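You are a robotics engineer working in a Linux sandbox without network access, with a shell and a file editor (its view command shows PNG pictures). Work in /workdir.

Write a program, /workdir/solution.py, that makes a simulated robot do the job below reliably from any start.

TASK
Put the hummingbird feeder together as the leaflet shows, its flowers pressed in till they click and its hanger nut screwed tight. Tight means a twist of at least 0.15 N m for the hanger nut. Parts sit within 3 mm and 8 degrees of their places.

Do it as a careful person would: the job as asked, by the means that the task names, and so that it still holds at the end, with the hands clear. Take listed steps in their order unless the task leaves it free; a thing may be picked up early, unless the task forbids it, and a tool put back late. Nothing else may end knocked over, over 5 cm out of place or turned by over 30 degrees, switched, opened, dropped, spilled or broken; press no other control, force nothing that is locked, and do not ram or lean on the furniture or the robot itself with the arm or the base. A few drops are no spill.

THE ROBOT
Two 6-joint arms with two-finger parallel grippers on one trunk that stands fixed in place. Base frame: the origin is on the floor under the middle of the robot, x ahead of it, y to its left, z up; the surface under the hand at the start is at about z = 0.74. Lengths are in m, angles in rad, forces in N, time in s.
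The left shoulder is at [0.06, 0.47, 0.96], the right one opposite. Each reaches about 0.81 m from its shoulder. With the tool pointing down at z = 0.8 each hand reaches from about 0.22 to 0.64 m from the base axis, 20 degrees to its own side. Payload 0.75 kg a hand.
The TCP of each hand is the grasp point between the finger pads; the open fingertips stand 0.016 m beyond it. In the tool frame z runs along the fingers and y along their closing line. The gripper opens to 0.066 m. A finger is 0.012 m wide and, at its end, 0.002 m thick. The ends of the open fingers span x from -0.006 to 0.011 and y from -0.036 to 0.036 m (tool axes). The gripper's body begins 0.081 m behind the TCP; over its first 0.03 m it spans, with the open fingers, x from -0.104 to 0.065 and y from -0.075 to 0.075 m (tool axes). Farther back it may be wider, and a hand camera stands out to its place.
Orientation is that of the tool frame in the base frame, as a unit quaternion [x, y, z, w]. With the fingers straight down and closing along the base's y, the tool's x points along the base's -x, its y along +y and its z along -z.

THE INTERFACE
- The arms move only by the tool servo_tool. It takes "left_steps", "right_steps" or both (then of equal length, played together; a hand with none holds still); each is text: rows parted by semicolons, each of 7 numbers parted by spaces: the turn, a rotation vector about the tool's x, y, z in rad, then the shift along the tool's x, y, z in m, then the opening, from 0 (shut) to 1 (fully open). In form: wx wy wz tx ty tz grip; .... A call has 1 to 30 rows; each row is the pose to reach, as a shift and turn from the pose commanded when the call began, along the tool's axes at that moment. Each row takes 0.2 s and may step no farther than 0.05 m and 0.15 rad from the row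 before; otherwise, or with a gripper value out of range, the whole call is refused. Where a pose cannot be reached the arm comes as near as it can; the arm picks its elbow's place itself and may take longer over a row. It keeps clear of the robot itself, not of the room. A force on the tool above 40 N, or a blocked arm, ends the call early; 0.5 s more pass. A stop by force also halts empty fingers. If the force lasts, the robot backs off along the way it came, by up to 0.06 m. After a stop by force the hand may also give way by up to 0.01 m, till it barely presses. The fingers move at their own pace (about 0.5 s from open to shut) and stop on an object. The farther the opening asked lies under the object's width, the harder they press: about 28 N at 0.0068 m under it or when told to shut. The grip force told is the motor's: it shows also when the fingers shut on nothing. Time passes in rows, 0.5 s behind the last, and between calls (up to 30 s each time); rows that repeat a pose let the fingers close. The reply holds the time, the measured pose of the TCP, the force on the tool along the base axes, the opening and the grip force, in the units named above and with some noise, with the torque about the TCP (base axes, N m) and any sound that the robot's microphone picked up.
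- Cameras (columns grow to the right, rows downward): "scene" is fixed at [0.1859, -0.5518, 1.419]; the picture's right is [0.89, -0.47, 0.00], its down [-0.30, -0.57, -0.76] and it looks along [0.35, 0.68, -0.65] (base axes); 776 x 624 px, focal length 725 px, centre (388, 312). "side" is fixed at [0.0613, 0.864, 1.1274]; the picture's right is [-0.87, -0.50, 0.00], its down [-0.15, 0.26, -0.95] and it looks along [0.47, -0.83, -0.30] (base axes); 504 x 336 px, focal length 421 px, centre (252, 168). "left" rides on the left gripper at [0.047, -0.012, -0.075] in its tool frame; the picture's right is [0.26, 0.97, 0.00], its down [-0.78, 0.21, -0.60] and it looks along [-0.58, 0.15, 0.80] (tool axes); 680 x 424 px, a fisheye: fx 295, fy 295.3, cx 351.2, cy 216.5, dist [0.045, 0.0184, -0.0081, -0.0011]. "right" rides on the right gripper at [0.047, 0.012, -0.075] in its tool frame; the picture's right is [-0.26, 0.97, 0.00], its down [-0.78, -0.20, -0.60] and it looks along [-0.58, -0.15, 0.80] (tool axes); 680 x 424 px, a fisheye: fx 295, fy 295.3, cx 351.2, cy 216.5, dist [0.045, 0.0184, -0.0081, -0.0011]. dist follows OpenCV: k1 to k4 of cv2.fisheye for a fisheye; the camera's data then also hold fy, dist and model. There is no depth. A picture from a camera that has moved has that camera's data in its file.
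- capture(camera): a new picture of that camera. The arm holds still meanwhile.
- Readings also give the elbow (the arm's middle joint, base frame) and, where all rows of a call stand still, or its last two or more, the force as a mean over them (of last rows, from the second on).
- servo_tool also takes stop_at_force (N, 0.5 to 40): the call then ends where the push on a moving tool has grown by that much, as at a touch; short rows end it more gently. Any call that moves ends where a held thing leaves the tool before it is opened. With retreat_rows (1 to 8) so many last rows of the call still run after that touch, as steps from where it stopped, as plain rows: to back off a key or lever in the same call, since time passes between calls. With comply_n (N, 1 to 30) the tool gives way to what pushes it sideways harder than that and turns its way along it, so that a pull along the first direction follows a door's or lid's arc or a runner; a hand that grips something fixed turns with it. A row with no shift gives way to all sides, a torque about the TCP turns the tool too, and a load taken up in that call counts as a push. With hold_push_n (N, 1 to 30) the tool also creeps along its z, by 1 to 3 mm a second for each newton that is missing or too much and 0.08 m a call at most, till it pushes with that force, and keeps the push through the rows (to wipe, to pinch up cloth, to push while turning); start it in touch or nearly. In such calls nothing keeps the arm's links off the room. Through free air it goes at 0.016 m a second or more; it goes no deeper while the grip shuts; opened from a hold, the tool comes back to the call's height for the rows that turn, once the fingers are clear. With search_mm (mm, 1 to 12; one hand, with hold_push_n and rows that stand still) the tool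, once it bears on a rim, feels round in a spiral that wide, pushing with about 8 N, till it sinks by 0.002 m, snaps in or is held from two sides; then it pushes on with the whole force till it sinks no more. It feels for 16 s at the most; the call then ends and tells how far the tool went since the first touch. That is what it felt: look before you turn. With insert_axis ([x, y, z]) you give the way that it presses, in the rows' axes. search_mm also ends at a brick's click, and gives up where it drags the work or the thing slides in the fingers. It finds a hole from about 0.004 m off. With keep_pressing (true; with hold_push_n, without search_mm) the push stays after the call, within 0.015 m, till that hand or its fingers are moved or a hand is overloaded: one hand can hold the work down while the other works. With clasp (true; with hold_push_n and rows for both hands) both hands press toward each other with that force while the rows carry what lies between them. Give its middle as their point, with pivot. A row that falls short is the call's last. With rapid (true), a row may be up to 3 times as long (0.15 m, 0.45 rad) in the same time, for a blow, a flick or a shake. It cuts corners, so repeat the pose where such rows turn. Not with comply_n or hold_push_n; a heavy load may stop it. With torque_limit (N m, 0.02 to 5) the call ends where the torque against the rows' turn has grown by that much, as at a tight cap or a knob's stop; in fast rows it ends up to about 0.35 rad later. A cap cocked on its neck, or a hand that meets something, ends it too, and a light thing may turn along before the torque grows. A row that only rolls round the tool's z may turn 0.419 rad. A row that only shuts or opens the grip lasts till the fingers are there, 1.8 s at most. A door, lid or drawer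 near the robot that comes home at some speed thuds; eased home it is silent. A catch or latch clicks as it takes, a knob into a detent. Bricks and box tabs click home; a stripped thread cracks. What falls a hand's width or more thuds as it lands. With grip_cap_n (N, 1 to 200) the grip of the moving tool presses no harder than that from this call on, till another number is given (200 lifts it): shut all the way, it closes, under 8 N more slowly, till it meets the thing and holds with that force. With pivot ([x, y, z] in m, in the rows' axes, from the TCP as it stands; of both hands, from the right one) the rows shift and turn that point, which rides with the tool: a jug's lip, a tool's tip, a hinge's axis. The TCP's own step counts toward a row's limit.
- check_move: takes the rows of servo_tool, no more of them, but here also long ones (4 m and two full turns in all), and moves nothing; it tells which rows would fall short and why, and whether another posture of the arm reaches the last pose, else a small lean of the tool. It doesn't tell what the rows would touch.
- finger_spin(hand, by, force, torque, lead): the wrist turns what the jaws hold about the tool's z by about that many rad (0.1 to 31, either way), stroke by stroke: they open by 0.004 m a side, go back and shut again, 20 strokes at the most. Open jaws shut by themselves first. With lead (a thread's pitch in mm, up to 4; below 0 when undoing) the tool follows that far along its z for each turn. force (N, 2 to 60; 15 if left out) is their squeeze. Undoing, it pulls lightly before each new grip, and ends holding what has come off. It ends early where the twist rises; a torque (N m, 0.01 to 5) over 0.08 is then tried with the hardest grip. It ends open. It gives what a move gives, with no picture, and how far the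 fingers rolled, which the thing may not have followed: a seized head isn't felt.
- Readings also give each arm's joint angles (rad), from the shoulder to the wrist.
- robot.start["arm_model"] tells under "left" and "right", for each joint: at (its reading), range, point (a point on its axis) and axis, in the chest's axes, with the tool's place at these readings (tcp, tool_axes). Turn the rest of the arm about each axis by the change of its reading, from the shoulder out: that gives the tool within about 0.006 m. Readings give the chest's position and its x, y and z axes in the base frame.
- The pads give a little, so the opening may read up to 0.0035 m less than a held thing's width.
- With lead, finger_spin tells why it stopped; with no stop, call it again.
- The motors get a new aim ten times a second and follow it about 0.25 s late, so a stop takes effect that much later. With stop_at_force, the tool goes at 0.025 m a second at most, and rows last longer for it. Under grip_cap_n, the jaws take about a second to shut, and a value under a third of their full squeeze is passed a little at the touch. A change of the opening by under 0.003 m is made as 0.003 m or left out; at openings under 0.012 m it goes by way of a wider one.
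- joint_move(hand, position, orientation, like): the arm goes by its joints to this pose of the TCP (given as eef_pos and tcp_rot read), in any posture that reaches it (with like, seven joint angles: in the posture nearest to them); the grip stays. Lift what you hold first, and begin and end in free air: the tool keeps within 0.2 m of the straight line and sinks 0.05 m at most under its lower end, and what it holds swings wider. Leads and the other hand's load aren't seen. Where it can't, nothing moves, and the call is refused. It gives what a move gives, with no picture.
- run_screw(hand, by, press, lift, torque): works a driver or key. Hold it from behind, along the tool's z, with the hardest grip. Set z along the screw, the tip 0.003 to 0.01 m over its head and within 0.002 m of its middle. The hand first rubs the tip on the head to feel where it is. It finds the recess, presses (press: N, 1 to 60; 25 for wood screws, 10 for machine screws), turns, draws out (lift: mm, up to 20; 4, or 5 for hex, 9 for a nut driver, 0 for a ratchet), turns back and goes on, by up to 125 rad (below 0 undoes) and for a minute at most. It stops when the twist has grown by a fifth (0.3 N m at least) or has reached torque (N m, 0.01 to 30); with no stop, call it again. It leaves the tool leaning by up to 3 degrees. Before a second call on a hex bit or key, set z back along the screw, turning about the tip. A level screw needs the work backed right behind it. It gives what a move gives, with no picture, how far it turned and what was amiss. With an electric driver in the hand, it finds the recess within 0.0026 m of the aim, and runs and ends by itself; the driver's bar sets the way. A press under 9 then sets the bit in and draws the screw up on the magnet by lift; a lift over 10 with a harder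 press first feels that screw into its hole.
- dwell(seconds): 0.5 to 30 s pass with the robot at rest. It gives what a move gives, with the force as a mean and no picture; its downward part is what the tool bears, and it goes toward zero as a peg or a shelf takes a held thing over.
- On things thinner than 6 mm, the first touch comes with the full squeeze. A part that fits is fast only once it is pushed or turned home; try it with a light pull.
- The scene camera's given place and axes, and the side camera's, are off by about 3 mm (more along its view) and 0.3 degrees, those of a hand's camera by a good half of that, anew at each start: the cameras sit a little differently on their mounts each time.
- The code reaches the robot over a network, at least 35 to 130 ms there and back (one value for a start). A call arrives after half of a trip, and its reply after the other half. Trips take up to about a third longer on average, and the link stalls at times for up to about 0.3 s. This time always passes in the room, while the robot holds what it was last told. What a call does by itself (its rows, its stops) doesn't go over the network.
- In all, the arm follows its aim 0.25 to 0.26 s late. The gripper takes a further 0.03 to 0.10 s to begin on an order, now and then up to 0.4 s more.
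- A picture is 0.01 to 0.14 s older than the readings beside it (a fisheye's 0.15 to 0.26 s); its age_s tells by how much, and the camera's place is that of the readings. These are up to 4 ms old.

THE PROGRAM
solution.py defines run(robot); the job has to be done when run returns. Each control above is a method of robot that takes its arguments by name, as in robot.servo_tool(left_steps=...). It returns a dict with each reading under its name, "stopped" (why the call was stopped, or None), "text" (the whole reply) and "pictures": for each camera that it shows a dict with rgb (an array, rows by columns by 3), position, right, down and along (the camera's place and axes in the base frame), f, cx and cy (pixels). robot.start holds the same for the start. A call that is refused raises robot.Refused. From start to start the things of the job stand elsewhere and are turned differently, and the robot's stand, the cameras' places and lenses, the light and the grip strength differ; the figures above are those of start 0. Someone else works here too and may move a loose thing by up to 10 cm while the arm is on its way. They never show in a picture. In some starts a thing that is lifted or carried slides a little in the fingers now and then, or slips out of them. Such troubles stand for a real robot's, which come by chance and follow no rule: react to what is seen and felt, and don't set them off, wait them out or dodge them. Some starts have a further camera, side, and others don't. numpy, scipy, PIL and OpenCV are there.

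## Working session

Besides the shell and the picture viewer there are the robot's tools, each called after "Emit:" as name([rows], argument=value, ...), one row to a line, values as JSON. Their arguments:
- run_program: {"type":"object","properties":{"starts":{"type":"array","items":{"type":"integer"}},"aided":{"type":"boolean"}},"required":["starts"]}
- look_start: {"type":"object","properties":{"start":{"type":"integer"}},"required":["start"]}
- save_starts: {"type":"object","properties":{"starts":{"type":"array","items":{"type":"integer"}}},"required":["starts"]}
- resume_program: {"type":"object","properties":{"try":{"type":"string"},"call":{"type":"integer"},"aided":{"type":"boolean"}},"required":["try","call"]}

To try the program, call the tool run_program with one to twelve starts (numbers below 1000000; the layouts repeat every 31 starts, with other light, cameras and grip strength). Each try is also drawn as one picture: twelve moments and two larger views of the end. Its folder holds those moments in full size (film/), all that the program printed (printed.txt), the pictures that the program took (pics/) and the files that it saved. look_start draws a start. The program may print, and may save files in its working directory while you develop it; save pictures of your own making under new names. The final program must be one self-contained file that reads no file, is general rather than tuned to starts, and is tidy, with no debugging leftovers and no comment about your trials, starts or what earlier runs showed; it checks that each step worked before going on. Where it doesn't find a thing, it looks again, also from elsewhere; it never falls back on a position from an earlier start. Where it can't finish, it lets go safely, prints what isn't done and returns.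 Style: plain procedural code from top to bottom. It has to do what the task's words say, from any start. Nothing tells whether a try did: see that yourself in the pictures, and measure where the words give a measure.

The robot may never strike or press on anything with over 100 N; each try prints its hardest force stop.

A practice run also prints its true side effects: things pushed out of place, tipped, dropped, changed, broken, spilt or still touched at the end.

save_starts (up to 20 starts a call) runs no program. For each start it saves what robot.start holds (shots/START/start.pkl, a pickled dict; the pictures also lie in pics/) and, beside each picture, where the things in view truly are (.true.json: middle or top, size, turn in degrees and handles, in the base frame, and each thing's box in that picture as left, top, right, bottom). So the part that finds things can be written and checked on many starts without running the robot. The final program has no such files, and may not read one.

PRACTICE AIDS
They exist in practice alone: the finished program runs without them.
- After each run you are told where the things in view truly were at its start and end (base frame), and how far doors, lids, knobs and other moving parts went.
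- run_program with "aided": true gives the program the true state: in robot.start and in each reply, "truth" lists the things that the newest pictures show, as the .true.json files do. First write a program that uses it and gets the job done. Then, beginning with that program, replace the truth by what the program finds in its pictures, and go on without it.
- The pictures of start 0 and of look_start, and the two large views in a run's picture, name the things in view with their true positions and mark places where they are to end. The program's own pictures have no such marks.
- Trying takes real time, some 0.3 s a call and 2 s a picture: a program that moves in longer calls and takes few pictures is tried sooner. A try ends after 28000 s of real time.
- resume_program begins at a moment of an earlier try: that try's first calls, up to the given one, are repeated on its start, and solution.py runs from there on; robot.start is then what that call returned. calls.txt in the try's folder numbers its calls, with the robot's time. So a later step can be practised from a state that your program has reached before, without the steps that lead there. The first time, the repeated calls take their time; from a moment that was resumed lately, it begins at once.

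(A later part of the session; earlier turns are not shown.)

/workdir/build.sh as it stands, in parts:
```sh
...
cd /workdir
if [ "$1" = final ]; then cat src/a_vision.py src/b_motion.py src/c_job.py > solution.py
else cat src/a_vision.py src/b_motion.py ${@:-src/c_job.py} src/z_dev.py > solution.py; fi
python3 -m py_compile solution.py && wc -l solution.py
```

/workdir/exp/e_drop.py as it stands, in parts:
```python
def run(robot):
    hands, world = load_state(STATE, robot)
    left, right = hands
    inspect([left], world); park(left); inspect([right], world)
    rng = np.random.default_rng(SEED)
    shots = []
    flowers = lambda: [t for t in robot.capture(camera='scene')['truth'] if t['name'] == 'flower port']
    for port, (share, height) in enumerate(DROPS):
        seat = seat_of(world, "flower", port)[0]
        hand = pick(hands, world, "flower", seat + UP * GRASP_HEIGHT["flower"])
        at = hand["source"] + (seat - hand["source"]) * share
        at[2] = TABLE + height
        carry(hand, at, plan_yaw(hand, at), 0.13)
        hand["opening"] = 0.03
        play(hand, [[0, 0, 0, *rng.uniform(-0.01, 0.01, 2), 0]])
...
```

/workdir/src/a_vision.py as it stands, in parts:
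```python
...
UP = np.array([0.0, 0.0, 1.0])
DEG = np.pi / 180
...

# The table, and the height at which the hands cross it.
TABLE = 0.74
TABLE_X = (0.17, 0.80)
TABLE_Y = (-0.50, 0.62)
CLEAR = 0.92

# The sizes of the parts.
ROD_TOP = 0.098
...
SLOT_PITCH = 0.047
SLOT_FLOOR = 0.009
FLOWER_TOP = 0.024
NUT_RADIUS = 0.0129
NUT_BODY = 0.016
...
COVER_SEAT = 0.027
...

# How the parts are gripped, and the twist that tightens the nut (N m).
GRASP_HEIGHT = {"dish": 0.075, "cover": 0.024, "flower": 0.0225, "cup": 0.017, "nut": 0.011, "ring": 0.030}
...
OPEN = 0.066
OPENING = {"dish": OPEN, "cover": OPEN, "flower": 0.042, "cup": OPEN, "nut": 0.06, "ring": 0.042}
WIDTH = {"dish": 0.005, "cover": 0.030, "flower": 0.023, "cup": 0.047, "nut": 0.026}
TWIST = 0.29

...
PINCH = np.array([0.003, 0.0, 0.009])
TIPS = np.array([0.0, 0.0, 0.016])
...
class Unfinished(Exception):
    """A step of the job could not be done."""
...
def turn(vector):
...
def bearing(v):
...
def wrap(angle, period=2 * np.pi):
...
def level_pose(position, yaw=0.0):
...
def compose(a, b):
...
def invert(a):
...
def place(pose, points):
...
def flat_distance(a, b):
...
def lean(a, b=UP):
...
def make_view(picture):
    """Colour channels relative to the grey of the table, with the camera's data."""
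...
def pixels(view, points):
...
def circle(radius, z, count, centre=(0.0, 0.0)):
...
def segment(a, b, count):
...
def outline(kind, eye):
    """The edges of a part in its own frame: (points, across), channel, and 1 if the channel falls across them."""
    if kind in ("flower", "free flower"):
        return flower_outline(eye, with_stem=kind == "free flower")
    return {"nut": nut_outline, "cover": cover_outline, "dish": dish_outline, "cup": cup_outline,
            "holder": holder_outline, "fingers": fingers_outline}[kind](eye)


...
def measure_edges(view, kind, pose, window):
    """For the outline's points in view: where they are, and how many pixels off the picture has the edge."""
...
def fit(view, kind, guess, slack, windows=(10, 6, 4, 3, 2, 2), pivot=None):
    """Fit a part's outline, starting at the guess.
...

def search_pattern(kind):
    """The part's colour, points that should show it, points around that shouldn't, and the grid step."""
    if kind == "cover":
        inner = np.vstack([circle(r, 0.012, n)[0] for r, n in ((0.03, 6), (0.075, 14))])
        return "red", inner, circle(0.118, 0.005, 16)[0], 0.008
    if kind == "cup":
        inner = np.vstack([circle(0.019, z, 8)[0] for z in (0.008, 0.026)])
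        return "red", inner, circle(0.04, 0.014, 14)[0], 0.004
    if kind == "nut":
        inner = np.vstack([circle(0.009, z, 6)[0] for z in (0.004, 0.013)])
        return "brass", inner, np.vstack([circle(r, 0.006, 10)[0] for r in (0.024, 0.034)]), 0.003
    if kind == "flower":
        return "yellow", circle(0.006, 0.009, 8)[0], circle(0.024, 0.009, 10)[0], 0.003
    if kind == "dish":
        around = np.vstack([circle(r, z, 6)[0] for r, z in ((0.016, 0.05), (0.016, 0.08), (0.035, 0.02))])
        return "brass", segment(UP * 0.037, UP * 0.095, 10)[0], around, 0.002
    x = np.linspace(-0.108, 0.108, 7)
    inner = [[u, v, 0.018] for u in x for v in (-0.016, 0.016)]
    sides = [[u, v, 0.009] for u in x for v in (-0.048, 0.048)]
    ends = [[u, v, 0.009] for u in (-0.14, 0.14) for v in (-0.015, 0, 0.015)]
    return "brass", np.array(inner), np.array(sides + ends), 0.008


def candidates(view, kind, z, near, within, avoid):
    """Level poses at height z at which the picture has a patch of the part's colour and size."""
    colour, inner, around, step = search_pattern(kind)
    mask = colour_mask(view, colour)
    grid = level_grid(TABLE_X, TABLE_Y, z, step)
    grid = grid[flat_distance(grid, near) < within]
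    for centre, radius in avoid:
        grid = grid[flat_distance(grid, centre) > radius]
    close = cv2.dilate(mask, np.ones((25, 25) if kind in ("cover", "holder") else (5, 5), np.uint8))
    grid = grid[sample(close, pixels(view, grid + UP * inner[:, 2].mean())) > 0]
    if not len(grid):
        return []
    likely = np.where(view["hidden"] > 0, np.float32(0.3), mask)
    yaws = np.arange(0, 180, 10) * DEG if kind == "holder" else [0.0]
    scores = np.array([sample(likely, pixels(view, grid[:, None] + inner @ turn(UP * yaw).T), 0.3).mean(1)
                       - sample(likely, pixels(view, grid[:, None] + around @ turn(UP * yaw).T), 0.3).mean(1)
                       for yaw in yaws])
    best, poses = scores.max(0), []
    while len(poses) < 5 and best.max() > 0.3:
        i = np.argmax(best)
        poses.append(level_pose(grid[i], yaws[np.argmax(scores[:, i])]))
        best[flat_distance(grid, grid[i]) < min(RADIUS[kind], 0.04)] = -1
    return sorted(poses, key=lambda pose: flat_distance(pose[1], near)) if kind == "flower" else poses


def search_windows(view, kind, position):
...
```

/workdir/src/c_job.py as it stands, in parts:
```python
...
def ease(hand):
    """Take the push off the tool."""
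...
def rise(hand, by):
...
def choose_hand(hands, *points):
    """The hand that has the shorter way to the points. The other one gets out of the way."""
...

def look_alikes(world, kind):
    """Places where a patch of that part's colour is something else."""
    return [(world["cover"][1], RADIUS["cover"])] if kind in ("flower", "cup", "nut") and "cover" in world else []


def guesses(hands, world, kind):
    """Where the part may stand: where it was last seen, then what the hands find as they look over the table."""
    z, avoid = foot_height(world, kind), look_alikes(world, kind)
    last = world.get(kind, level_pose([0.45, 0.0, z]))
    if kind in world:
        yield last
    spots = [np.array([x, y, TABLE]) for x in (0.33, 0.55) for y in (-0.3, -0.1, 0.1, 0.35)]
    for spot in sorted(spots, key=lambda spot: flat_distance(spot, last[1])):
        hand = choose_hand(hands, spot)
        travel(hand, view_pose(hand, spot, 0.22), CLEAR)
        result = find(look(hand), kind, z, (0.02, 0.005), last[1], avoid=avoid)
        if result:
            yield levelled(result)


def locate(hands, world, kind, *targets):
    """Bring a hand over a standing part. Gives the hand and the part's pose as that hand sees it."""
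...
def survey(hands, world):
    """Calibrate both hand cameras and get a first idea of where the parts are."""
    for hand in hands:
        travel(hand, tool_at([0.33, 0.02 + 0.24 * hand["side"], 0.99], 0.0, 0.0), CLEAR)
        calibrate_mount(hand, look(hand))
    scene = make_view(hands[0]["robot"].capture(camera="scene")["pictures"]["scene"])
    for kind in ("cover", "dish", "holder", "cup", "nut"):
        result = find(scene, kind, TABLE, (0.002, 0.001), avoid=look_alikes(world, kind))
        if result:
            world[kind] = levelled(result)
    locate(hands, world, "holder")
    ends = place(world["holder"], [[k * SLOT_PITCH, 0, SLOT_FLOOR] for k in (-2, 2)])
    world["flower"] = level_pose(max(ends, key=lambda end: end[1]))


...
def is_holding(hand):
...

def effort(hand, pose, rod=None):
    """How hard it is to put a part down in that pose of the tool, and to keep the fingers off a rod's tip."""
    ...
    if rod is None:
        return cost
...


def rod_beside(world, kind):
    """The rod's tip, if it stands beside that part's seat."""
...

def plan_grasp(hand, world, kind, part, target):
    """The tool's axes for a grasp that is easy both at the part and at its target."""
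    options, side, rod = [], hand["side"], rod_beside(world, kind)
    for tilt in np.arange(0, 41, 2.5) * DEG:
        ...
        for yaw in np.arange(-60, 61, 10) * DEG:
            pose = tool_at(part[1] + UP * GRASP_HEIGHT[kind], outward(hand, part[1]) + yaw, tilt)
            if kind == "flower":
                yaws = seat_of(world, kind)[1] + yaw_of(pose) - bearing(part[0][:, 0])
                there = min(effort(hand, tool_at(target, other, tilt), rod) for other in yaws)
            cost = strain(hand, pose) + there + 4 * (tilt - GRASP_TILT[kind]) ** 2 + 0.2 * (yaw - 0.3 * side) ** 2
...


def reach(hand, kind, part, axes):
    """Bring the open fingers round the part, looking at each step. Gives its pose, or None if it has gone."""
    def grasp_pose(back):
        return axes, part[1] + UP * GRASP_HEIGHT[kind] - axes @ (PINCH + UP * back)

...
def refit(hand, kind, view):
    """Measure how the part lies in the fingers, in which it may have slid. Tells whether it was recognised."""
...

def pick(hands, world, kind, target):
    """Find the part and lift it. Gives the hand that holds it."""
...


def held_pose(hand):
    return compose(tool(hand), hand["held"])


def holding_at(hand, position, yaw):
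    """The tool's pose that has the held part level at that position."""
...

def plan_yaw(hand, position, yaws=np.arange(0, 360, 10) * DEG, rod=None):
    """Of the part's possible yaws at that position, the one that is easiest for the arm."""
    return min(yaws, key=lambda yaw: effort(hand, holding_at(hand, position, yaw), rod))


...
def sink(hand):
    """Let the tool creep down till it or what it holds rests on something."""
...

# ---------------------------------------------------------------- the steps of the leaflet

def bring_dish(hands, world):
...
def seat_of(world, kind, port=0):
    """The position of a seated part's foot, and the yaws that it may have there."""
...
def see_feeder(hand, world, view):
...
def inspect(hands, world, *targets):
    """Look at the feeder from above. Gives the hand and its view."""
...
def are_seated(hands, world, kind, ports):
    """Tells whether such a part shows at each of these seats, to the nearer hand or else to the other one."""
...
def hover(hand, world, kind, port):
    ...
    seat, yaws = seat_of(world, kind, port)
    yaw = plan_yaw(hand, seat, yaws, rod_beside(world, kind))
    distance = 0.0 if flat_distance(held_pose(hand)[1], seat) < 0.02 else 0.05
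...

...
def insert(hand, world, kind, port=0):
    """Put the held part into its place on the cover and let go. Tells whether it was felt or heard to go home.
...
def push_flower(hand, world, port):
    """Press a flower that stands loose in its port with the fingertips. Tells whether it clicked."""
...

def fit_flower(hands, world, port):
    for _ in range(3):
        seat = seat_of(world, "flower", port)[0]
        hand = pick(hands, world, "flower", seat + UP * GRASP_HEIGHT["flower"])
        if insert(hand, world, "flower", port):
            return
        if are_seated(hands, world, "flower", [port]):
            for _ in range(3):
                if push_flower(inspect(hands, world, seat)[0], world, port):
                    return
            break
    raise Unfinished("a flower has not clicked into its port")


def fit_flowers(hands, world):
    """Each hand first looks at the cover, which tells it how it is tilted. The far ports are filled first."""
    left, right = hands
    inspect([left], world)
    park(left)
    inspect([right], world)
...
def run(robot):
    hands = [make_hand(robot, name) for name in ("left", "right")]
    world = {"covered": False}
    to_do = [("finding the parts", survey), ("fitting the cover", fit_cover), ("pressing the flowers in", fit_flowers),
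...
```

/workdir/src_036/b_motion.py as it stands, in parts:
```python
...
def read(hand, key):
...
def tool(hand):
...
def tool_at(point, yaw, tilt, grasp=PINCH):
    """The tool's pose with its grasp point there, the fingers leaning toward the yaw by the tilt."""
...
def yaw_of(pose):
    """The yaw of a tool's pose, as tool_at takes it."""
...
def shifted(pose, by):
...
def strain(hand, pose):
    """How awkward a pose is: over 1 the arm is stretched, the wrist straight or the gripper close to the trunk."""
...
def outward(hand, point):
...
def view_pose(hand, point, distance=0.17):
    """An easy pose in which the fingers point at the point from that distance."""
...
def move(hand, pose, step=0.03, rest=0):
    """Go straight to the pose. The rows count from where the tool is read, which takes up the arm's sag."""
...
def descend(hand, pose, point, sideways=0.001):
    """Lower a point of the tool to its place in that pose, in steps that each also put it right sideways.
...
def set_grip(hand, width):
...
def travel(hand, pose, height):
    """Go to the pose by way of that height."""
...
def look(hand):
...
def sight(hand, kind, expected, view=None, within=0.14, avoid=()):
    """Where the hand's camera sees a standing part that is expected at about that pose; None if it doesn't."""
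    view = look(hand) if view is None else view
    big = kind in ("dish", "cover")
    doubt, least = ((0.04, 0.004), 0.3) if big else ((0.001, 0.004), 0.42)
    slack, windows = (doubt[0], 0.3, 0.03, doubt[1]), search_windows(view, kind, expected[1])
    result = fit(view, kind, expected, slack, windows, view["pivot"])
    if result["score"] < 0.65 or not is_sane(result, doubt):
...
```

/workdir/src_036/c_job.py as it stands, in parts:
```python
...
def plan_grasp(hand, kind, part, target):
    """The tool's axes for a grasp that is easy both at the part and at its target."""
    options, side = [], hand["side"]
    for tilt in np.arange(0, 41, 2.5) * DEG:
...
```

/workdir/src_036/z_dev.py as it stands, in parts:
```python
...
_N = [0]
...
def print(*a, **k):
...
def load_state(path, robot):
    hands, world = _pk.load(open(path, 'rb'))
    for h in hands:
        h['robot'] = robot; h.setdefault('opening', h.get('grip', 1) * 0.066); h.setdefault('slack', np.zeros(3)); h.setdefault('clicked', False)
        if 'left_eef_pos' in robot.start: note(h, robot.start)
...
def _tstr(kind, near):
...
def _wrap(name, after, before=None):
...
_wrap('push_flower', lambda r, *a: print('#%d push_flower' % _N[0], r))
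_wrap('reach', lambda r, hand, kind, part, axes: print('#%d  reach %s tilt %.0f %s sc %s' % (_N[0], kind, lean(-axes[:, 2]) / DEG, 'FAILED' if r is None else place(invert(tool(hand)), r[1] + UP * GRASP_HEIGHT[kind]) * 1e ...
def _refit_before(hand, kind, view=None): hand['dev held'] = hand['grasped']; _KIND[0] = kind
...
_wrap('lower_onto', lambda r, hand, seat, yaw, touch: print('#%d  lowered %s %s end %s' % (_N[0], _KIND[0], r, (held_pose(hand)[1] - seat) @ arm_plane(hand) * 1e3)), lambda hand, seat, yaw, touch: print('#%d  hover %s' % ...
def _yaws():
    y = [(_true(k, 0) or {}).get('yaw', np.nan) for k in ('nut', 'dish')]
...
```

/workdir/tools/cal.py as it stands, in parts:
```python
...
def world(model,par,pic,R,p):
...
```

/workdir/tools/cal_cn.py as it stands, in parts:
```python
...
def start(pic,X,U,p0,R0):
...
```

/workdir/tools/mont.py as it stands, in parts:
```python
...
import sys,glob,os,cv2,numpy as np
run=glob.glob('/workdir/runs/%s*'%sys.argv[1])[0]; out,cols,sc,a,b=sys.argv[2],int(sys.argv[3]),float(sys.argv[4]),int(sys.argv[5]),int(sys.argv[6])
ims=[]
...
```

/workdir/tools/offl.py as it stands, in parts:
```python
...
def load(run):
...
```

View /workdir/view/m.png

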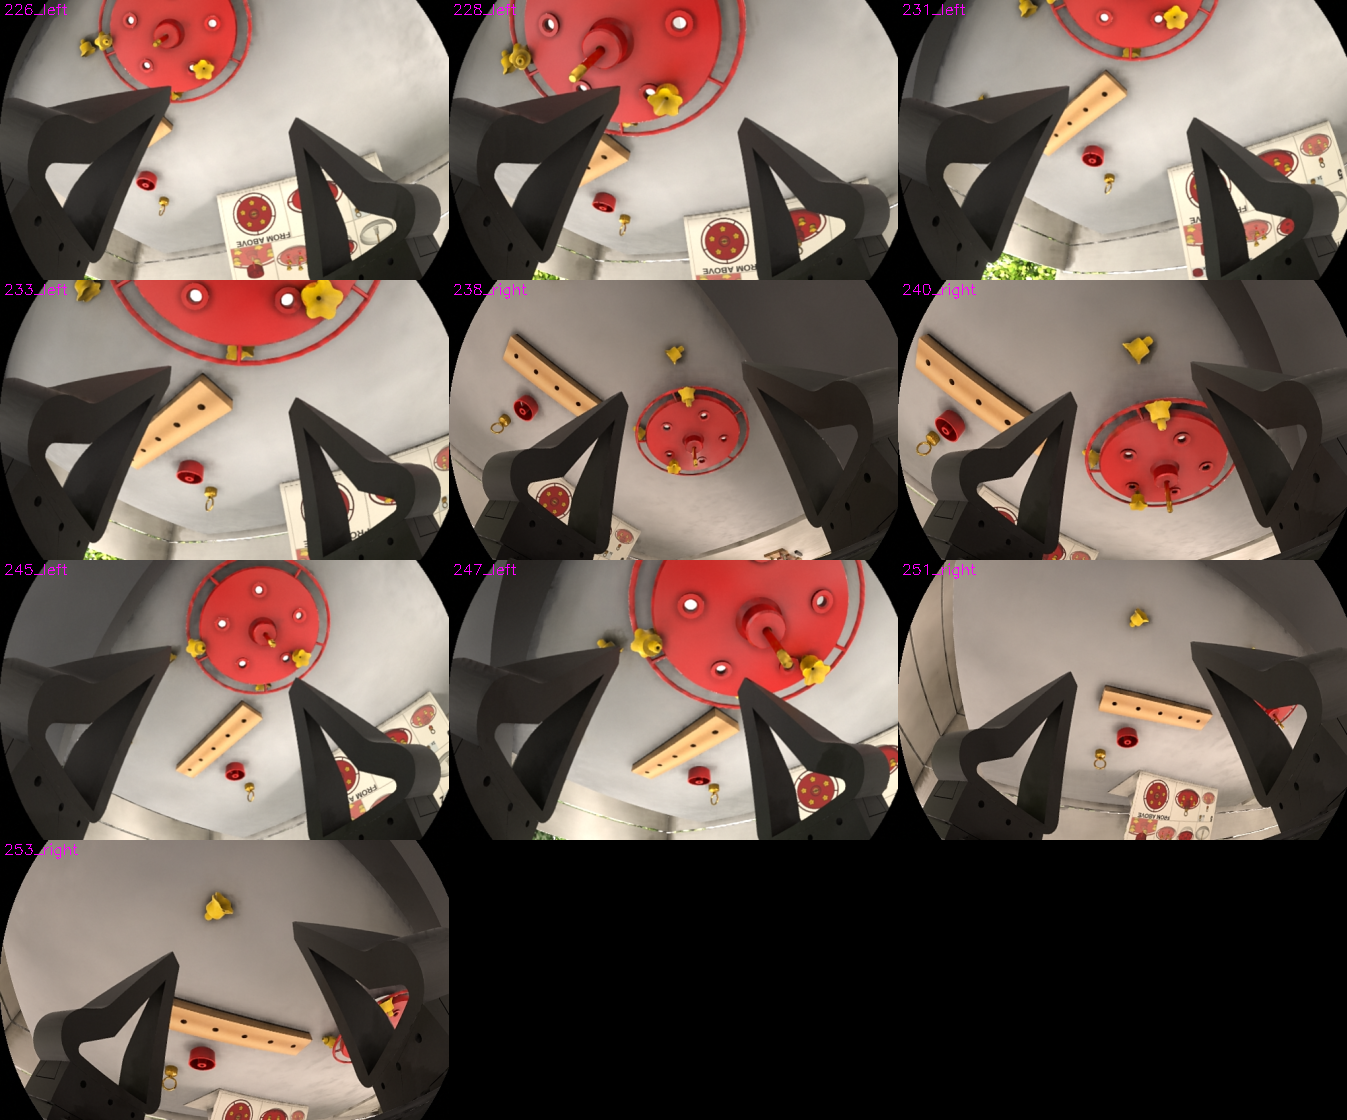

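```bash
cd /workdir
python3 - <<'E'
p='src/a_vision.py'; s=open(p).read()
s=s.replace('''def search_pattern(kind):''','''def tumbled(middle, yaw, tilt, phase=0.0):
    """The pose of a flower that is tilted so that its stem points toward the yaw."""
    axes = turn(UP * yaw) @ turn([0, -tilt, 0]) @ turn(UP * phase)
    return axes, middle - axes @ FLOWER_MIDDLE


def fit_fallen(view, guess):
    """Fit a flower that may lie any way round. Each fit is made in the frame of the pose that it starts from."""
    def fit_from(start):
        axes, eye = compose(invert(start), (view["axes"], view["eye"]))
        result = fit(dict(view, axes=axes, eye=eye), "free flower", level_pose(np.zeros(3)), (0.3, 0.3, 0.01, 0.01),
                     search_windows(view, "flower", start[1]), FLOWER_MIDDLE)
        return dict(result, pose=compose(start, result["pose"]))

    middle = place(guess, FLOWER_MIDDLE)
    starts = [tumbled(middle, yaw, tilt) for yaw in np.arange(0, 360, 24) * DEG for tilt in (0, LYING, 2.3, np.pi)]
    return fit_from(max(map(fit_from, [guess] + starts), key=lambda result: result["score"])["pose"])


def search_pattern(kind):''')
s=s.replace('''NUT_RADIUS = 0.0129''','''FLOWER_MIDDLE = UP * 0.016
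LYING = 76 * DEG
NUT_RADIUS = 0.0129''')
open(p,'w').write(s)
E
./build.sh final; cat > tools/fallen.py <<'E'
# fallen.py run : 6-DoF fits on the shots of e_drop
import sys,glob,pickle,time,numpy as np,cv2
sys.path.insert(0,'/workdir'); from solution import *
np.set_printoptions(precision=1,suppress=True,linewidth=200)
ims=[]
for r in sys.argv[1:]:
  for t,d,cam,rgb,truth in pickle.load(open(glob.glob('runs/%s*'%r)[0]+'/shots.pkl','rb')):
    v=make_view(dict(rgb=rgb,right=[1,0,0],down=[0,1,0],along=[0,0,1],position=[0,0,0],f=1,cx=0,cy=0)); v.update(cam)
    c=np.array(t['centre']); t0=time.time()
    for g in candidates(v,'flower',TABLE+.018,c,.25,()):
        R=fit_fallen(v,shifted(g,UP*-.007)); P=R['pose']; m=place(P,UP*.012)
        fl=[x for x in truth if x['name']=='flower port']; n=min(fl,key=lambda x:np.linalg.norm(m-x['centre']))
        print('d%.1f'%d,'*' if np.linalg.norm(c-n['centre'])<.002 else ' ','dist %3.0f'%(np.linalg.norm(m-v['eye'])*1e3),'sc %.2f shown %.2f'%(R['score'],R['shown']),'err',(m-n['centre'])*1e3,'tilt %3.0f/%3d'%(lean(P[0][:,2])/DEG,n['tilt']),'stem %4.0f yaw %4d'%(bearing(-P[0][:,2])/DEG,n['yaw']),'n',len(ims))
        pts,ac,off,found,shown=measure_edges(v,'free flower',P,2); u=pixels(v,m).astype(int); S=3
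        im=cv2.copyMakeBorder(rgb[...,::-1].copy(),40,40,40,40,0); u=np.clip(u,0,[679,423]); im=cv2.resize(im[u[1]+10:u[1]+70,u[0]+10:u[0]+70],None,fx=S,fy=S,interpolation=cv2.INTER_CUBIC)
        for q,ok in zip(pixels(v,pts),found&(abs(off)<1)): cv2.circle(im,tuple(int(x) for x in ((q-u+30.5)*S-.5)*16),16,(0,160,0) if ok else (255,0,0),-1,cv2.LINE_AA,4)
        cv2.putText(im,'%d %.2f'%(len(ims),R['score']),(2,12),0,.4,(255,0,255),1); ims.append(im)
    print('   %.1f s'%(time.time()-t0))
while len(ims)%8: ims.append(ims[0]*0)
cv2.imwrite('view/m.png',np.vstack([np.hstack(ims[i:i+8]) for i in range(0,len(ims),8)]))
E
python3 tools/fallen.py 043
```

```text
1286 solution.py
d0.2 * dist 255 sc 0.89 shown 1.00 err [-9.  -7.  -1.8] tilt   4/  0 stem  170 yaw  -50 n 0
d0.2 * dist 255 sc 0.89 shown 1.00 err [-9.  -7.  -1.8] tilt   4/  0 stem  170 yaw  -50 n 1
d0.2 * dist 234 sc 0.91 shown 1.00 err [-12.4  -2.3  18.7] tilt 148/  0 stem  131 yaw  -50 n 2
d0.2   dist 298 sc 0.74 shown 1.00 err [-12.7  -6.5  -5.4] tilt 135/142 stem   59 yaw   71 n 3
d0.2   dist 364 sc 0.72 shown 1.00 err [-16.7  -8.4  -6.4] tilt  76/ 76 stem  175 yaw -104 n 4
   4.5 s
d0.1 * dist 156 sc 0.93 shown 1.00 err [-3.8 -4.7  1.5] tilt   5/  0 stem  125 yaw  -50 n 5
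d0.1 * dist 156 sc 0.93 shown 1.00 err [-3.8 -4.7  1.6] tilt   5/  0 stem  125 yaw  -50 n 6
d0.1   dist 265 sc 0.56 shown 1.00 err [ 7.2 12.2 -6.4] tilt  25/ 76 stem  -89 yaw -104 n 7
d0.1   dist 239 sc 0.50 shown 1.00 err [ 5.5 22.8 22.4] tilt 112/ 76 stem  135 yaw -104 n 8
d0.1   dist 282 sc 0.62 shown 1.00 err [-7.8 -8.7 -4.4] tilt  74/ 76 stem  173 yaw -104 n 9
   6.1 s
d0.2 * dist 304 sc 0.63 shown 1.00 err [ -2.3  -4.4 -12.5] tilt 100/ 76 stem   74 yaw  -57 n 10
d0.2   dist 215 sc 0.92 shown 1.00 err [-9.3 -6.5 25.5] tilt 157/  0 stem -166 yaw  -50 n 11
d0.2   dist 239 sc 0.92 shown 1.00 err [-4.5 -5.1  1.3] tilt   2/  0 stem  147 yaw  -50 n 12
d0.2   dist 215 sc 0.91 shown 1.00 err [-9.4 -5.8 25.6] tilt 157/  0 stem -176 yaw  -50 n 13
d0.2   dist 319 sc 0.68 shown 0.77 err [-11.1  -3.9  -3.8] tilt  76/ 76 stem  173 yaw -104 n 14
   8.5 s
d0.1 * dist 205 sc 0.45 shown 1.00 err [  5.7  -7.  -11.8] tilt 119/ 76 stem   40 yaw  -57 n 15
d0.1   dist 141 sc 0.83 shown 0.92 err [-2.6 -4.5  2. ] tilt   1/  0 stem -174 yaw  -50 n 16
d0.1   dist 141 sc 0.88 shown 0.92 err [-2.7 -4.7  2.2] tilt   2/  0 stem -147 yaw  -50 n 17
d0.1   dist 229 sc 0.74 shown 0.69 err [-7.1 -4.3 -1.2] tilt  77/ 76 stem  173 yaw -104 n 18
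d0.1   dist 229 sc 0.77 shown 0.68 err [-7.  -4.2 -1.1] tilt  77/ 76 stem  173 yaw -104 n 19
   4.2 s
d0.2 * dist 295 sc 0.83 shown 1.00 err [-4.   3.2  1.5] tilt  77/ 76 stem  177 yaw -104 n 20
d0.2   dist 278 sc 0.78 shown 1.00 err [-7.6  2.   7.3] tilt  95/142 stem   62 yaw   71 n 21
d0.2   dist 279 sc 0.78 shown 1.00 err [-7.4  2.3  6.6] tilt  94/142 stem   62 yaw   71 n 22
d0.2   dist 372 sc 0.88 shown 1.00 err [-8.1 14.6 -2.9] tilt   2/  0 stem  153 yaw  -50 n 23
d0.2   dist 373 sc 0.87 shown 1.00 err [-7.7 15.  -3.3] tilt   2/  0 stem  151 yaw  -50 n 24
   4.3 s
d0.1 * dist 191 sc 0.78 shown 1.00 err [-2.7  1.   3.6] tilt  78/ 76 stem  177 yaw -104 n 25
d0.1   dist 179 sc 0.74 shown 1.00 err [-6.6 -1.4  8.1] tilt 151/142 stem   64 yaw   71 n 26
d0.1   dist 180 sc 0.72 shown 1.00 err [-6.5 -1.2  7.8] tilt 151/142 stem   64 yaw   71 n 27
d0.1   dist 286 sc 0.87 shown 1.00 err [-8.6 11.   0.6] tilt   1/  0 stem -128 yaw  -50 n 28
d0.1   dist 286 sc 0.87 shown 1.00 err [-8.5 11.1  0.5] tilt   1/  0 stem -128 yaw  -50 n 29
   4.9 s
d0.2 * dist 283 sc 0.69 shown 1.00 err [-10.9 -12.9 -19.9] tilt  32/142 stem   27 yaw   71 n 30
d0.2 * dist 260 sc 0.78 shown 1.00 err [-13.   -6.7   2.3] tilt 137/142 stem   65 yaw   71 n 31
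d0.2   dist 285 sc 0.93 shown 1.00 err [ -8.1 -11.1  -5.7] tilt   3/  0 stem -175 yaw  -50 n 32
d0.2   dist 285 sc 0.92 shown 1.00 err [ -8.  -11.1  -5.9] tilt   4/  0 stem -171 yaw  -50 n 33
d0.2   dist 265 sc 0.92 shown 1.00 err [-17.5 -12.1  12.4] tilt 123/  0 stem -173 yaw  -50 n 34
   4.7 s
d0.1 * dist 173 sc 0.59 shown 1.00 err [ -4.7 -11.6 -12.1] tilt  22/142 stem  -31 yaw   71 n 35
d0.1 * dist 172 sc 0.58 shown 1.00 err [ -5.6 -10.1 -11.7] tilt  13/142 stem  -12 yaw   71 n 36
d0.1   dist 260 sc 0.42 shown 1.00 err [  8.4  54.6 -27. ] tilt  22/ 76 stem  -10 yaw  -57 n 37
d0.1   dist 187 sc 0.89 shown 1.00 err [-3.8 -7.9  2.9] tilt   3/  0 stem  167 yaw  -50 n 38
d0.1   dist 211 sc 0.58 shown 1.00 err [18.7 -2.3 -6.4] tilt 130/  0 stem  119 yaw  -50 n 39
   4.8 s
d0.2 * dist 296 sc 0.84 shown 1.00 err [ 9.8 -1.1  2.1] tilt  79/ 76 stem  -15 yaw  130 n 40
d0.2 * dist 288 sc 0.77 shown 1.00 err [ 7.4 -2.6  9.6] tilt 130/ 76 stem  -31 yaw  130 n 41
   1.9 s
d0.1 * dist 190 sc 0.79 shown 1.00 err [-2.   2.5  6. ] tilt 137/ 76 stem  -29 yaw  130 n 42
d0.1 * dist 193 sc 0.84 shown 1.00 err [-1.   2.8  2.9] tilt  76/ 76 stem  -14 yaw  130 n 43
   1.5 s
```

View /workdir/view/m.png

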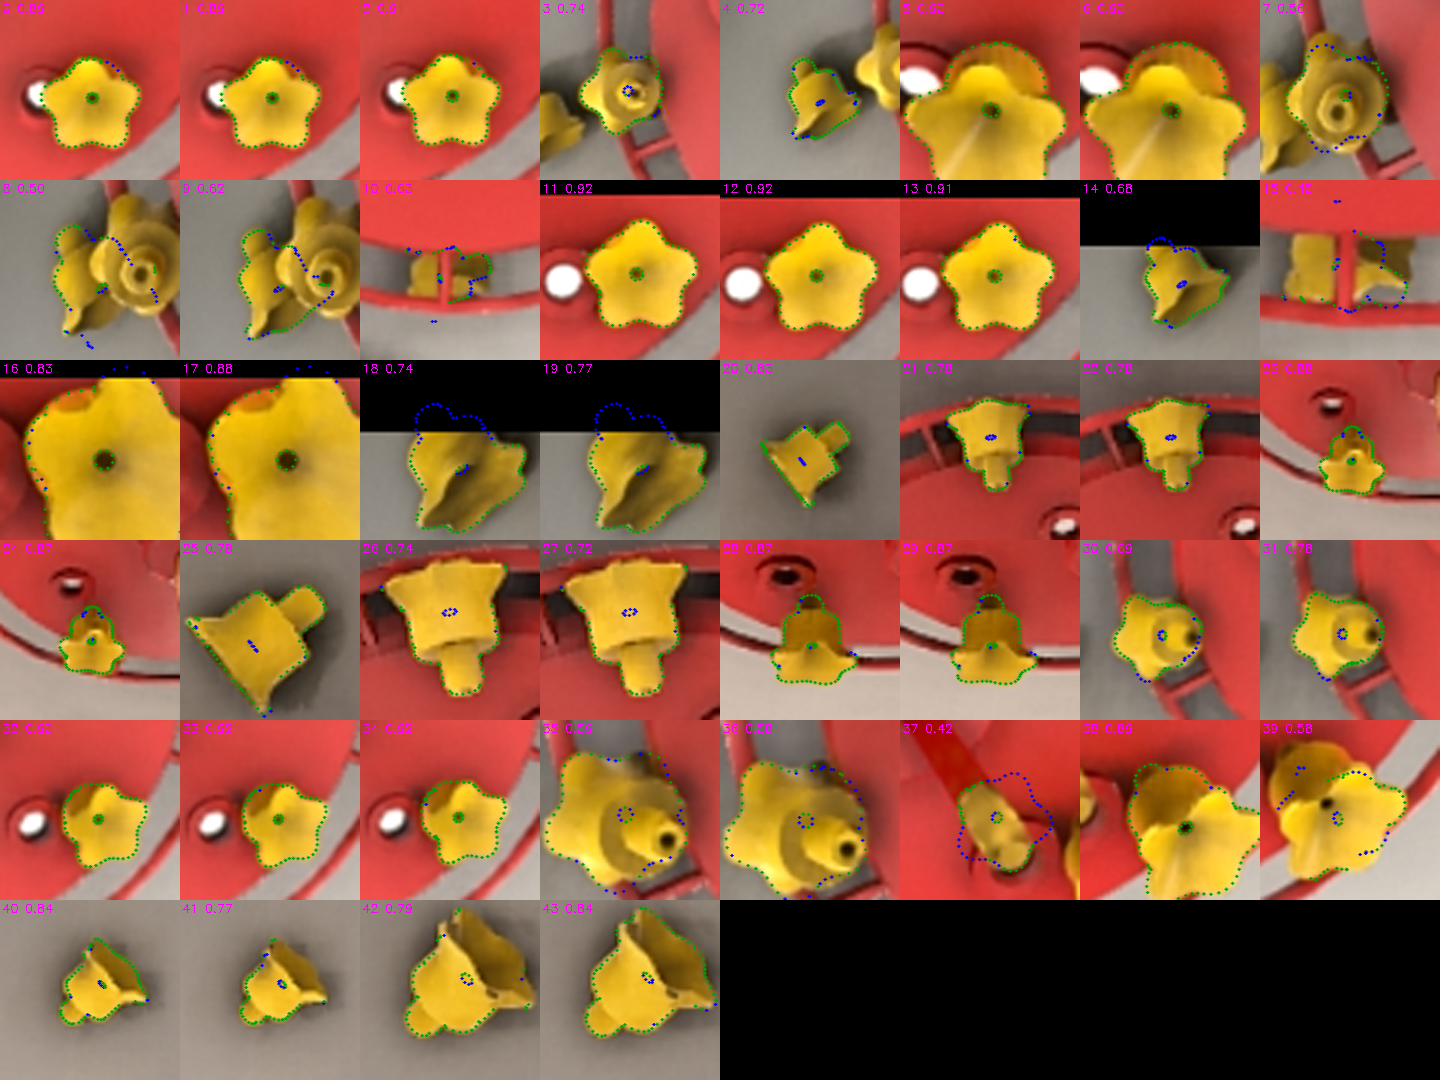

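```bash
cd /workdir; python3 - <<'E'
p='src/a_vision.py'; s=open(p).read()
s=s.replace('''    middle = place(guess, FLOWER_MIDDLE)
    starts = [tumbled(middle, yaw, tilt) for yaw in np.arange(0, 360, 24) * DEG for tilt in (0, LYING, 2.3, np.pi)]
    return fit_from(max(map(fit_from, [guess] + starts), key=lambda result: result["score"])["pose"])
''','''    def merit(result):
        return result["score"] - 0.2 * abs(RESTS - lean(result["pose"][0][:, 2])).min()

    starts = [tumbled(middle, yaw, tilt) for yaw in np.arange(0, 360, 24) * DEG for tilt in (*RESTS, 2.3)]
    return fit_from(max(map(fit_from, starts), key=merit)["pose"])
''')
s=s.replace('''def tumbled(middle, yaw, tilt, phase=0.0):
    """The pose of a flower that is tilted so that its stem points toward the yaw."""
    axes = turn(UP * yaw) @ turn([0, -tilt, 0]) @ turn(UP * phase)
''','''def tumbled(middle, yaw, tilt):
    """The pose of a flower that is tilted so that its stem points toward the yaw."""
    axes = turn(UP * yaw) @ turn([0, -tilt, 0])
''')
s=s.replace('''def fit_fallen(view, guess):
    """Fit a flower that may lie any way round. Each fit is made in the frame of the pose that it starts from."""
''','''def fit_fallen(view, middle):
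    """Fit a flower that may lie any way round. Of two poses with the same outline, the natural rest is taken."""
''')
s=s.replace('''FLOWER_MIDDLE = UP * 0.016
LYING = 76 * DEG
''','''FLOWER_MIDDLE = UP * 0.016
''')
s=s.replace('''# How the parts are gripped, and''','''# The tilts at which a loose flower rests, and the slant of the fingers that take one from its side.
LYING = 76 * DEG
RESTS = np.array([0.0, LYING, np.pi])
SLANT = 50 * DEG

# How the parts are gripped, and''')
s=s.replace('''OPENING = {"dish": OPEN, "cover": OPEN, "flower": 0.042, "cup": OPEN, "nut": 0.06, "ring": 0.042}
WIDTH = {"dish": 0.005, "cover": 0.030, "flower": 0.023, "cup": 0.047, "nut": 0.026}
''','''OPENING = {"dish": OPEN, "cover": OPEN, "flower": 0.042, "free flower": 0.042, "cup": OPEN, "nut": 0.06, "ring": 0.042}
WIDTHS = {"dish": (0.002, 0.008), "cover": (0.023, 0.037), "flower": (0.017, 0.029), "free flower": (0.011, 0.029),
          "cup": (0.038, 0.056), "nut": (0.02, 0.032)}
''')
s=s.replace('''def candidates(view, kind, z, near, within, avoid):''','''def candidates(view, kind, z, near, within, avoid=(), most=5):''')
s=s.replace("while len(poses) < 5 and","while len(poses) < most and")
s=s.replace('''# The table, and the height at which the hands cross it.
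TABLE = 0.74
TABLE_X = (0.17, 0.80)
TABLE_Y = (-0.50, 0.62)
CLEAR = 0.92
''','''# The table, the height at which the hands cross it, and the places that they look at to search it.
TABLE = 0.74
TABLE_X = (0.17, 0.80)
TABLE_Y = (-0.50, 0.62)
CLEAR = 0.92
SPOTS = [np.array([x, y, TABLE]) for x in (0.33, 0.55) for y in (-0.3, -0.1, 0.1, 0.35)]
''')
open(p,'w').write(s)

p='src/b_motion.py'; s=open(p).read()
s=s.replace('''    view = look(hand) if view is None else view
    big =''','''    view = look(hand) if view is None else view
    if kind == "free flower":
        result = fit(view, kind, expected, (0.001, 0.1, 0.015, 0.015), (24, 18, 12, 8, 5, 3, 2, 2))
        return result["pose"] if result["score"] > 0.35 else None
    big =''')
s=s.replace("Where the hand's camera sees a standing part that is expected","Where the hand's camera sees a part at rest that is expected")
open(p,'w').write(s)

p='src/c_job.py'; s=open(p).read()
s=s.replace('''    spots = [np.array([x, y, TABLE]) for x in (0.33, 0.55) for y in (-0.3, -0.1, 0.1, 0.35)]
    for spot in sorted(spots,''','''    for spot in sorted(SPOTS,''')
s=s.replace('''    ends = place(world["holder"], [[k * SLOT_PITCH, 0, SLOT_FLOOR] for k in (-2, 2)])
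    world["flower"] = level_pose(max(ends, key=lambda end: end[1]))
''','''    world["flower"] = level_pose(max(slots(world), key=lambda slot: slot[1]))
''')
s=s.replace('''def look_alikes(world, kind):''','''def slots(world):
    return place(world["holder"], [[k * SLOT_PITCH, 0, SLOT_FLOOR] for k in range(-2, 3)])


def look_alikes(world, kind):''')
a=s.index('def effort(hand, pose, rod=None):'); b=s.index('def plan_grasp(')
s=s[:a]+'''def grasp_point(kind, part):
    """Where the pads take the part. The more a flower lies on its face, the nearer that is to its stem."""
    if kind == "free flower":
        return place(part, UP * (GRASP_HEIGHT["flower"] + 0.0125 * min(0.0, part[0][2, 2]))) + UP * 0.003
    return part[1] + UP * GRASP_HEIGHT[kind]


def crowding(pose, points):
    """How much the tapering fingers crowd the points; over 1 they may brush one."""
    x, y, z = place(invert(pose), np.reshape(points, (-1, 3))).T
    back = TIPS[2] - z
    outside = [x - 0.009 - 0.21 * back, -x - 0.36 * back, abs(y) - 0.019 - 0.4 * back, -back]
    return (np.maximum(0.0, 2.2 - np.linalg.norm(np.maximum(0.0, outside), axis=0) / 0.005) ** 2).sum()


def effort(hand, pose, obstacles):
    """How hard it is to put a part down in that pose of the tool."""
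    turned = wrap(yaw_of(pose) - outward(hand, pose[1]) - 0.4 * hand["side"])
    return strain(hand, pose) + 0.3 * turned ** 2 + crowding(pose, obstacles)


def beside_seat(world, kind):
    """What the fingers have to keep clear of at that part's seat: for a flower, the rod's tip."""
    return [world["cover"][1] + UP * (ROD_TOP - COVER_SEAT)] if kind == "flower" else []


'''+s[b:]
s=s.replace('''    options, side, rod = [], hand["side"], rod_beside(world, kind)''','''    options, side = [], hand["side"]''')
s=s.replace('''            pose = tool_at(part[1] + UP * GRASP_HEIGHT[kind], outward(hand, part[1]) + yaw, tilt)''','''            pose = tool_at(grasp_point(kind, part), outward(hand, part[1]) + yaw, tilt)''')
s=s.replace('''tool_at(target, other, tilt), rod) for other''','''tool_at(target, other, tilt), beside_seat(world, kind)) for other''')
s=s.replace("return axes, part[1] + UP * GRASP_HEIGHT[kind] - axes @ (PINCH + UP * back)","return axes, grasp_point(kind, part) - axes @ (PINCH + UP * back)")
s=s.replace("yaws=np.arange(0, 360, 10) * DEG, rod=None)","yaws=np.arange(0, 360, 10) * DEG, obstacles=())").replace("holding_at(hand, position, yaw), rod))","holding_at(hand, position, yaw), obstacles))").replace("rod_beside(world, kind))","beside_seat(world, kind))")
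a=s.index('def pick(hands'); b=s.index('def held_pose(')
s=s[:a]+'''def grasp(hand, kind, part, axes):
    """Shut the fingers on the part, which they centre between them. Tells whether they have it."""
    part = reach(hand, kind, part, axes)
    if part is None:
        return False
    centred = shifted(part, -tool(hand)[0][:, 1] * place(invert(tool(hand)), grasp_point(kind, part))[1])
    hand["held"] = hand["grasped"] = compose(invert(tool(hand)), centred)
    hand["source"] = part[1]
    if not WIDTHS[kind][0] < set_grip(hand, 0.0) < WIDTHS[kind][1]:
        set_grip(hand, OPENING[kind])
    return is_holding(hand)


def withdraw(hand):
    move(hand, shifted(tool(hand), tool(hand)[0][:, 2] * -0.05), 0.015)


def pick(hands, world, kind, target):
    """Find the part and lift it. Gives the hand."""
    for _ in range(5):
        hand, part = locate(hands, world, kind, target)
        if grasp(hand, kind, part, plan_grasp(hand, world, kind, part, target)):
            rise(hand, 0.035)
            if is_holding(hand) and refit(hand, kind, look(hand)) or kind == "flower":
                return hand
            if is_holding(hand):
                sink(hand)
            set_grip(hand, OPENING[kind])
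        withdraw(hand)
    raise Unfinished(f"the {kind} could not be picked up")


'''+s[b:]
s=s.replace('''# ---------------------------------------------------------------- the steps of the leaflet
''','''# ---------------------------------------------------------------- a flower that has fallen

def is_astray(world, flower):
    """Tells whether a flower neither stands in the holder nor sits in a port that has been filled."""
    middle = place(flower, FLOWER_MIDDLE)
    in_holder = flat_distance(slots(world), middle).min() < 0.03 and lean(flower[0][:, 2]) < 0.6
    seats = [seat_of(world, "flower", port)[0] for port in world["filled"]]
    return not in_holder and all(flat_distance(seat, middle) > 0.015 for seat in seats)


def strays(hand, world, spot, distance, within):
    """Look down at the spot. Gives the poses of the flowers that lie astray near it, one after the other."""
    hand["opening"] = OPEN
    travel(hand, view_pose(hand, spot, distance), CLEAR if flat_distance(tool(hand)[1], spot) > 0.1 else TABLE)
    view = look(hand)
    if flat_distance(spot, world["cover"][1]) < 0.15:
        see_feeder(hand, world, view)
    for guess in candidates(view, "flower", spot[2], spot, within, most=12):
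        result = fit_fallen(view, guess[1] + UP * 0.009)
        if result["score"] > 0.5 and is_astray(world, result["pose"]):
            yield result["pose"]


def find_fallen(hands, world, worker, near):
    """Search for a fallen flower. Gives the hand that is to take it, if possible the worker, and the flower's pose."""
    for spot in [near, *sorted(SPOTS, key=lambda spot: flat_distance(spot, near))]:
        for guess in strays(choose_hand(hands, spot), world, spot * [1, 1, 0] + UP * (TABLE + 0.015), 0.17, 0.22):
            middle = place(guess, FLOWER_MIDDLE)
            hand = choose_hand(hands, worker["shoulder"] if flat_distance(middle, worker["shoulder"]) < 0.66 else middle)
            flower = next(strays(hand, world, middle - UP * 0.009, 0.11, 0.04), None)
            if flower is not None:
                return hand, flower
    return None, None


def plan_fetch(hand, world, flower):
    """The tool's axes for a grasp across a fallen flower, clear of the feeder and the holder."""
    feeder, point = world["cover"], grasp_point("free flower", flower)
    obstacles = [*place(feeder, circle(0.1, 0.008, 60)[0]), *place(feeder, segment(UP * 0.02, UP * 0.075, 6)[0])]
    obstacles += [seat_of(world, "flower", port)[0] + UP * FLOWER_TOP for port in world["filled"]]
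    for y in (-0.022, 0.022):
        obstacles += [*place(world["holder"], segment([-0.12, y, 0.018], [0.12, y, 0.018], 24)[0])]
    options = [(strain(hand, pose) + 2 * tilt ** 2 + 0.1 * yaw ** 2 + 3 * (pose[0][:, 1] @ flower[0][:, 2]) ** 2
                + 0.15 * crowding(pose, obstacles), pose[0])
               for tilt in np.arange(-20, 41, 5) * DEG for yaw in np.arange(-90, 91, 10) * DEG
               for pose in [tool_at(point, outward(hand, point) + yaw, tilt)]]
    return min(options, key=lambda option: option[0])[1]


def lay_down(hand, spot, facing):
    """Put the held flower down, as nearly on its side and with its stem toward the facing as the arm can."""
    wanted = tumbled(spot, facing, LYING)[0][:, 2]
    poses = [tool_at(spot + UP * 0.025, outward(hand, spot) + yaw, tilt)
             for tilt in np.arange(-25, 46, 5) * DEG for yaw in np.arange(-110, 111, 10) * DEG]
    pose = min(poses, key=lambda pose: strain(hand, pose) + lean(pose[0] @ hand["held"][0][:, 2], wanted) ** 2)
    if travel(hand, view_pose(hand, spot), CLEAR) and move(hand, shifted(pose, UP * 0.05), 0.02):
        if descend(hand, pose, PINCH, 0.004):
            sink(hand)
            ease(hand)
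    set_grip(hand, OPENING["flower"])
    withdraw(hand)


def pick_fallen(hands, world, seat):
    """Take a fallen flower so that it can be held upright. Gives the hand, or None if no flower lies about.

    That takes a slanting grasp of a flower that lies with its stem away from the hand. So it is first laid out
    like that on the free side of the table, if need be by way of a place that both hands reach.
    """
    locate(hands, world, "holder")
    worker, near = choose_hand(hands, seat), world["cover"][1]
    bench, facing = np.array([0.46, 0.44 * worker["side"], TABLE]), -worker["side"] * np.pi / 2
    between = (near + [-0.05, -0.17, 0.0]) * [1, 1, 0] + UP * TABLE
    for _ in range(10):
        hand, flower = find_fallen(hands, world, worker, near)
        if hand is None:
            return None
        near = place(flower, FLOWER_MIDDLE)
        tilt, yaw = lean(flower[0][:, 2]), bearing(-flower[0][:, 2])
        on_bench = flat_distance(near, bench) < 0.07
        ready = on_bench and abs(tilt - LYING) < 0.35 and abs(wrap(yaw - facing)) < 0.5
        if ready:
            flower, axes = tumbled(near, yaw, LYING), tool_at(near, yaw, SLANT)[0]
        elif on_bench and tilt > 2.6:
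            axes = tool_at(near, facing, SLANT)[0]
        else:
            axes = plan_fetch(hand, world, flower)
        grasp(hand, "free flower", flower, axes)
        withdraw(hand)
        if is_holding(hand) and ready:
            return hand
        if is_holding(hand):
            near = bench if hand is worker else between
            lay_down(hand, near, facing)
    raise Unfinished("a fallen flower could not be picked up")


# ---------------------------------------------------------------- the steps of the leaflet
''')
a=s.index('def fit_flower(hands'); b=s.index('def fit_flowers(')
s=s[:a]+'''def fit_flower(hands, world, port):
    """A flower that has not clicked is pressed again if it stands in the port, and searched for if it doesn't."""
    for attempt in range(4):
        seat = seat_of(world, "flower", port)[0]
        hand = pick_fallen(hands, world, seat) if attempt else None
        hand = hand or pick(hands, world, "flower", seat + UP * GRASP_HEIGHT["flower"])
        if is_holding(hand) and insert(hand, world, "flower", port):
            return
        for _ in range(3):
            if not are_seated(hands, world, "flower", [port]):
                break
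            if push_flower(inspect(hands, world, seat)[0], world, port):
                return
        else:
            break
    raise Unfinished("a flower has not clicked into its port")


'''+s[b:]
s=s.replace('''        fit_flower(hands, world, port)
''','''        fit_flower(hands, world, port)
        world["filled"].append(port)
''')
s=s.replace('''world = {"covered": False}''','''world = {"covered": False, "filled": []}''')
open(p,'w').write(s)

p='src/z_dev.py'; s=open(p).read()
s=s.replace("place(invert(tool(hand)), r[1] + UP * GRASP_HEIGHT[kind]) * 1e3","place(invert(tool(hand)), grasp_point(kind, r)) * 1e3")
s=s.replace("    for h in hands:\n        h['robot']","    world.setdefault('filled', [])\n    for h in hands:\n        h['robot']")
s=s.replace("def _yaws():","""def _fl(p): return '%s tilt %.0f stem %.0f %s' % (place(p, UP * .012) * 1e3, lean(p[0][:, 2]) / DEG, bearing(-p[0][:, 2]) / DEG, _tstr('flower', place(p, UP * .012)))
_wrap('find_fallen', lambda r, *a: print('F#%d found' % _N[0], 'none' if r[0] is None else r[0]['name'] + ' ' + _fl(r[1])))
_wrap('grasp', lambda r, hand, kind, part, axes: kind == 'free flower' and print('F#%d grasp %s w%.1f yaw %.0f tilt %.0f F%s' % (_N[0], r, read(hand, 'gripper_width') * 1e3, yaw_of((axes,)) / DEG, np.arcsin(axes[2, 0]) / -DEG, read(hand, 'contact_force')), _tstr('flower', tool(hand)[1])))
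_wrap('lay_down', lambda r, hand, spot, facing: print('F#%d laid yaw %.0f tilt %.0f' % (_N[0], yaw_of(tool(hand)) / DEG, np.arcsin(tool(hand)[0][2, 0]) / -DEG), _tstr('flower', spot)))
def _yaws():""")
open(p,'w').write(s)
E
sed -i 's/R=fit_fallen(v,shifted(g,UP\*-.007))/R=fit_fallen(v,g[1]+UP*.009)/' tools/fallen.py; ./build.sh final; python3 tools/fallen.py 043 | grep -v ' s$' | cut -c1-100 | awk '{split($0,a,"tilt"); print}' | grep -E '\*|/142' ; grep "== state" runs/043_start20/dev.txt
```

```text
1422 solution.py
d0.2 * dist 255 sc 0.90 shown 1.00 err [-9.  -7.1 -1.9] tilt   4/  0 stem  174 yaw  -50 n 0
d0.2 * dist 255 sc 0.89 shown 1.00 err [-9.  -7.  -1.8] tilt   4/  0 stem  170 yaw  -50 n 1
d0.2 * dist 236 sc 0.84 shown 1.00 err [-9.5 -6.3 18. ] tilt 169/  0 stem  139 yaw  -50 n 2
d0.2   dist 322 sc 0.78 shown 1.00 err [-16.7 -18.4 -26.1] tilt  20/142 stem  -78 yaw   71 n 3
d0.1 * dist 156 sc 0.93 shown 1.00 err [-3.8 -4.7  1.5] tilt   5/  0 stem  125 yaw  -50 n 5
d0.1 * dist 156 sc 0.93 shown 1.00 err [-3.8 -4.7  1.6] tilt   5/  0 stem  125 yaw  -50 n 6
d0.1   dist 225 sc 0.44 shown 1.00 err [-12.8 -23.4  -3.9] tilt  61/142 stem -121 yaw   71 n 8
d0.2 * dist 314 sc 0.55 shown 1.00 err [  1.5  -7.5 -21.8] tilt  85/ 76 stem   30 yaw  -57 n 10
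d0.1 * dist 196 sc 0.41 shown 1.00 err [-2.3 -7.3 -3.8] tilt  70/ 76 stem  -80 yaw  -57 n 15
d0.2 * dist 295 sc 0.83 shown 1.00 err [-4.   3.2  1.5] tilt  77/ 76 stem  177 yaw -104 n 20
d0.2   dist 278 sc 0.78 shown 1.00 err [-7.6  2.   7.3] tilt  95/142 stem   62 yaw   71 n 21
d0.2   dist 279 sc 0.78 shown 1.00 err [-7.4  2.3  6.6] tilt  94/142 stem   62 yaw   71 n 22
d0.1 * dist 191 sc 0.78 shown 1.00 err [-2.7  1.   3.6] tilt  78/ 76 stem  177 yaw -104 n 25
d0.1   dist 179 sc 0.72 shown 1.00 err [-6.7 -1.5  8.2] tilt 151/142 stem   63 yaw   71 n 26
d0.1   dist 180 sc 0.72 shown 1.00 err [-6.5 -1.2  7.8] tilt 151/142 stem   64 yaw   71 n 27
d0.1 * dist 173 sc 0.59 shown 1.00 err [ -4.7 -11.6 -12.1] tilt  22/142 stem  -31 yaw   71 n 35
d0.1 * dist 172 sc 0.58 shown 1.00 err [ -5.6 -10.1 -11.7] tilt  13/142 stem  -12 yaw   71 n 36
d0.2 * dist 296 sc 0.84 shown 1.00 err [ 9.8 -1.1  2.1] tilt  79/ 76 stem  -15 yaw  130 n 40
d0.2 * dist 288 sc 0.77 shown 1.00 err [ 7.4 -2.6  9.6] tilt 130/ 76 stem  -31 yaw  130 n 41
d0.1 * dist 190 sc 0.79 shown 1.00 err [-2.   2.5  6. ] tilt 137/ 76 stem  -29 yaw  130 n 42
d0.1 * dist 193 sc 0.84 shown 1.00 err [-1.   2.8  2.9] tilt  76/ 76 stem  -14 yaw  130 n 43
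== state dropped at call 117
```

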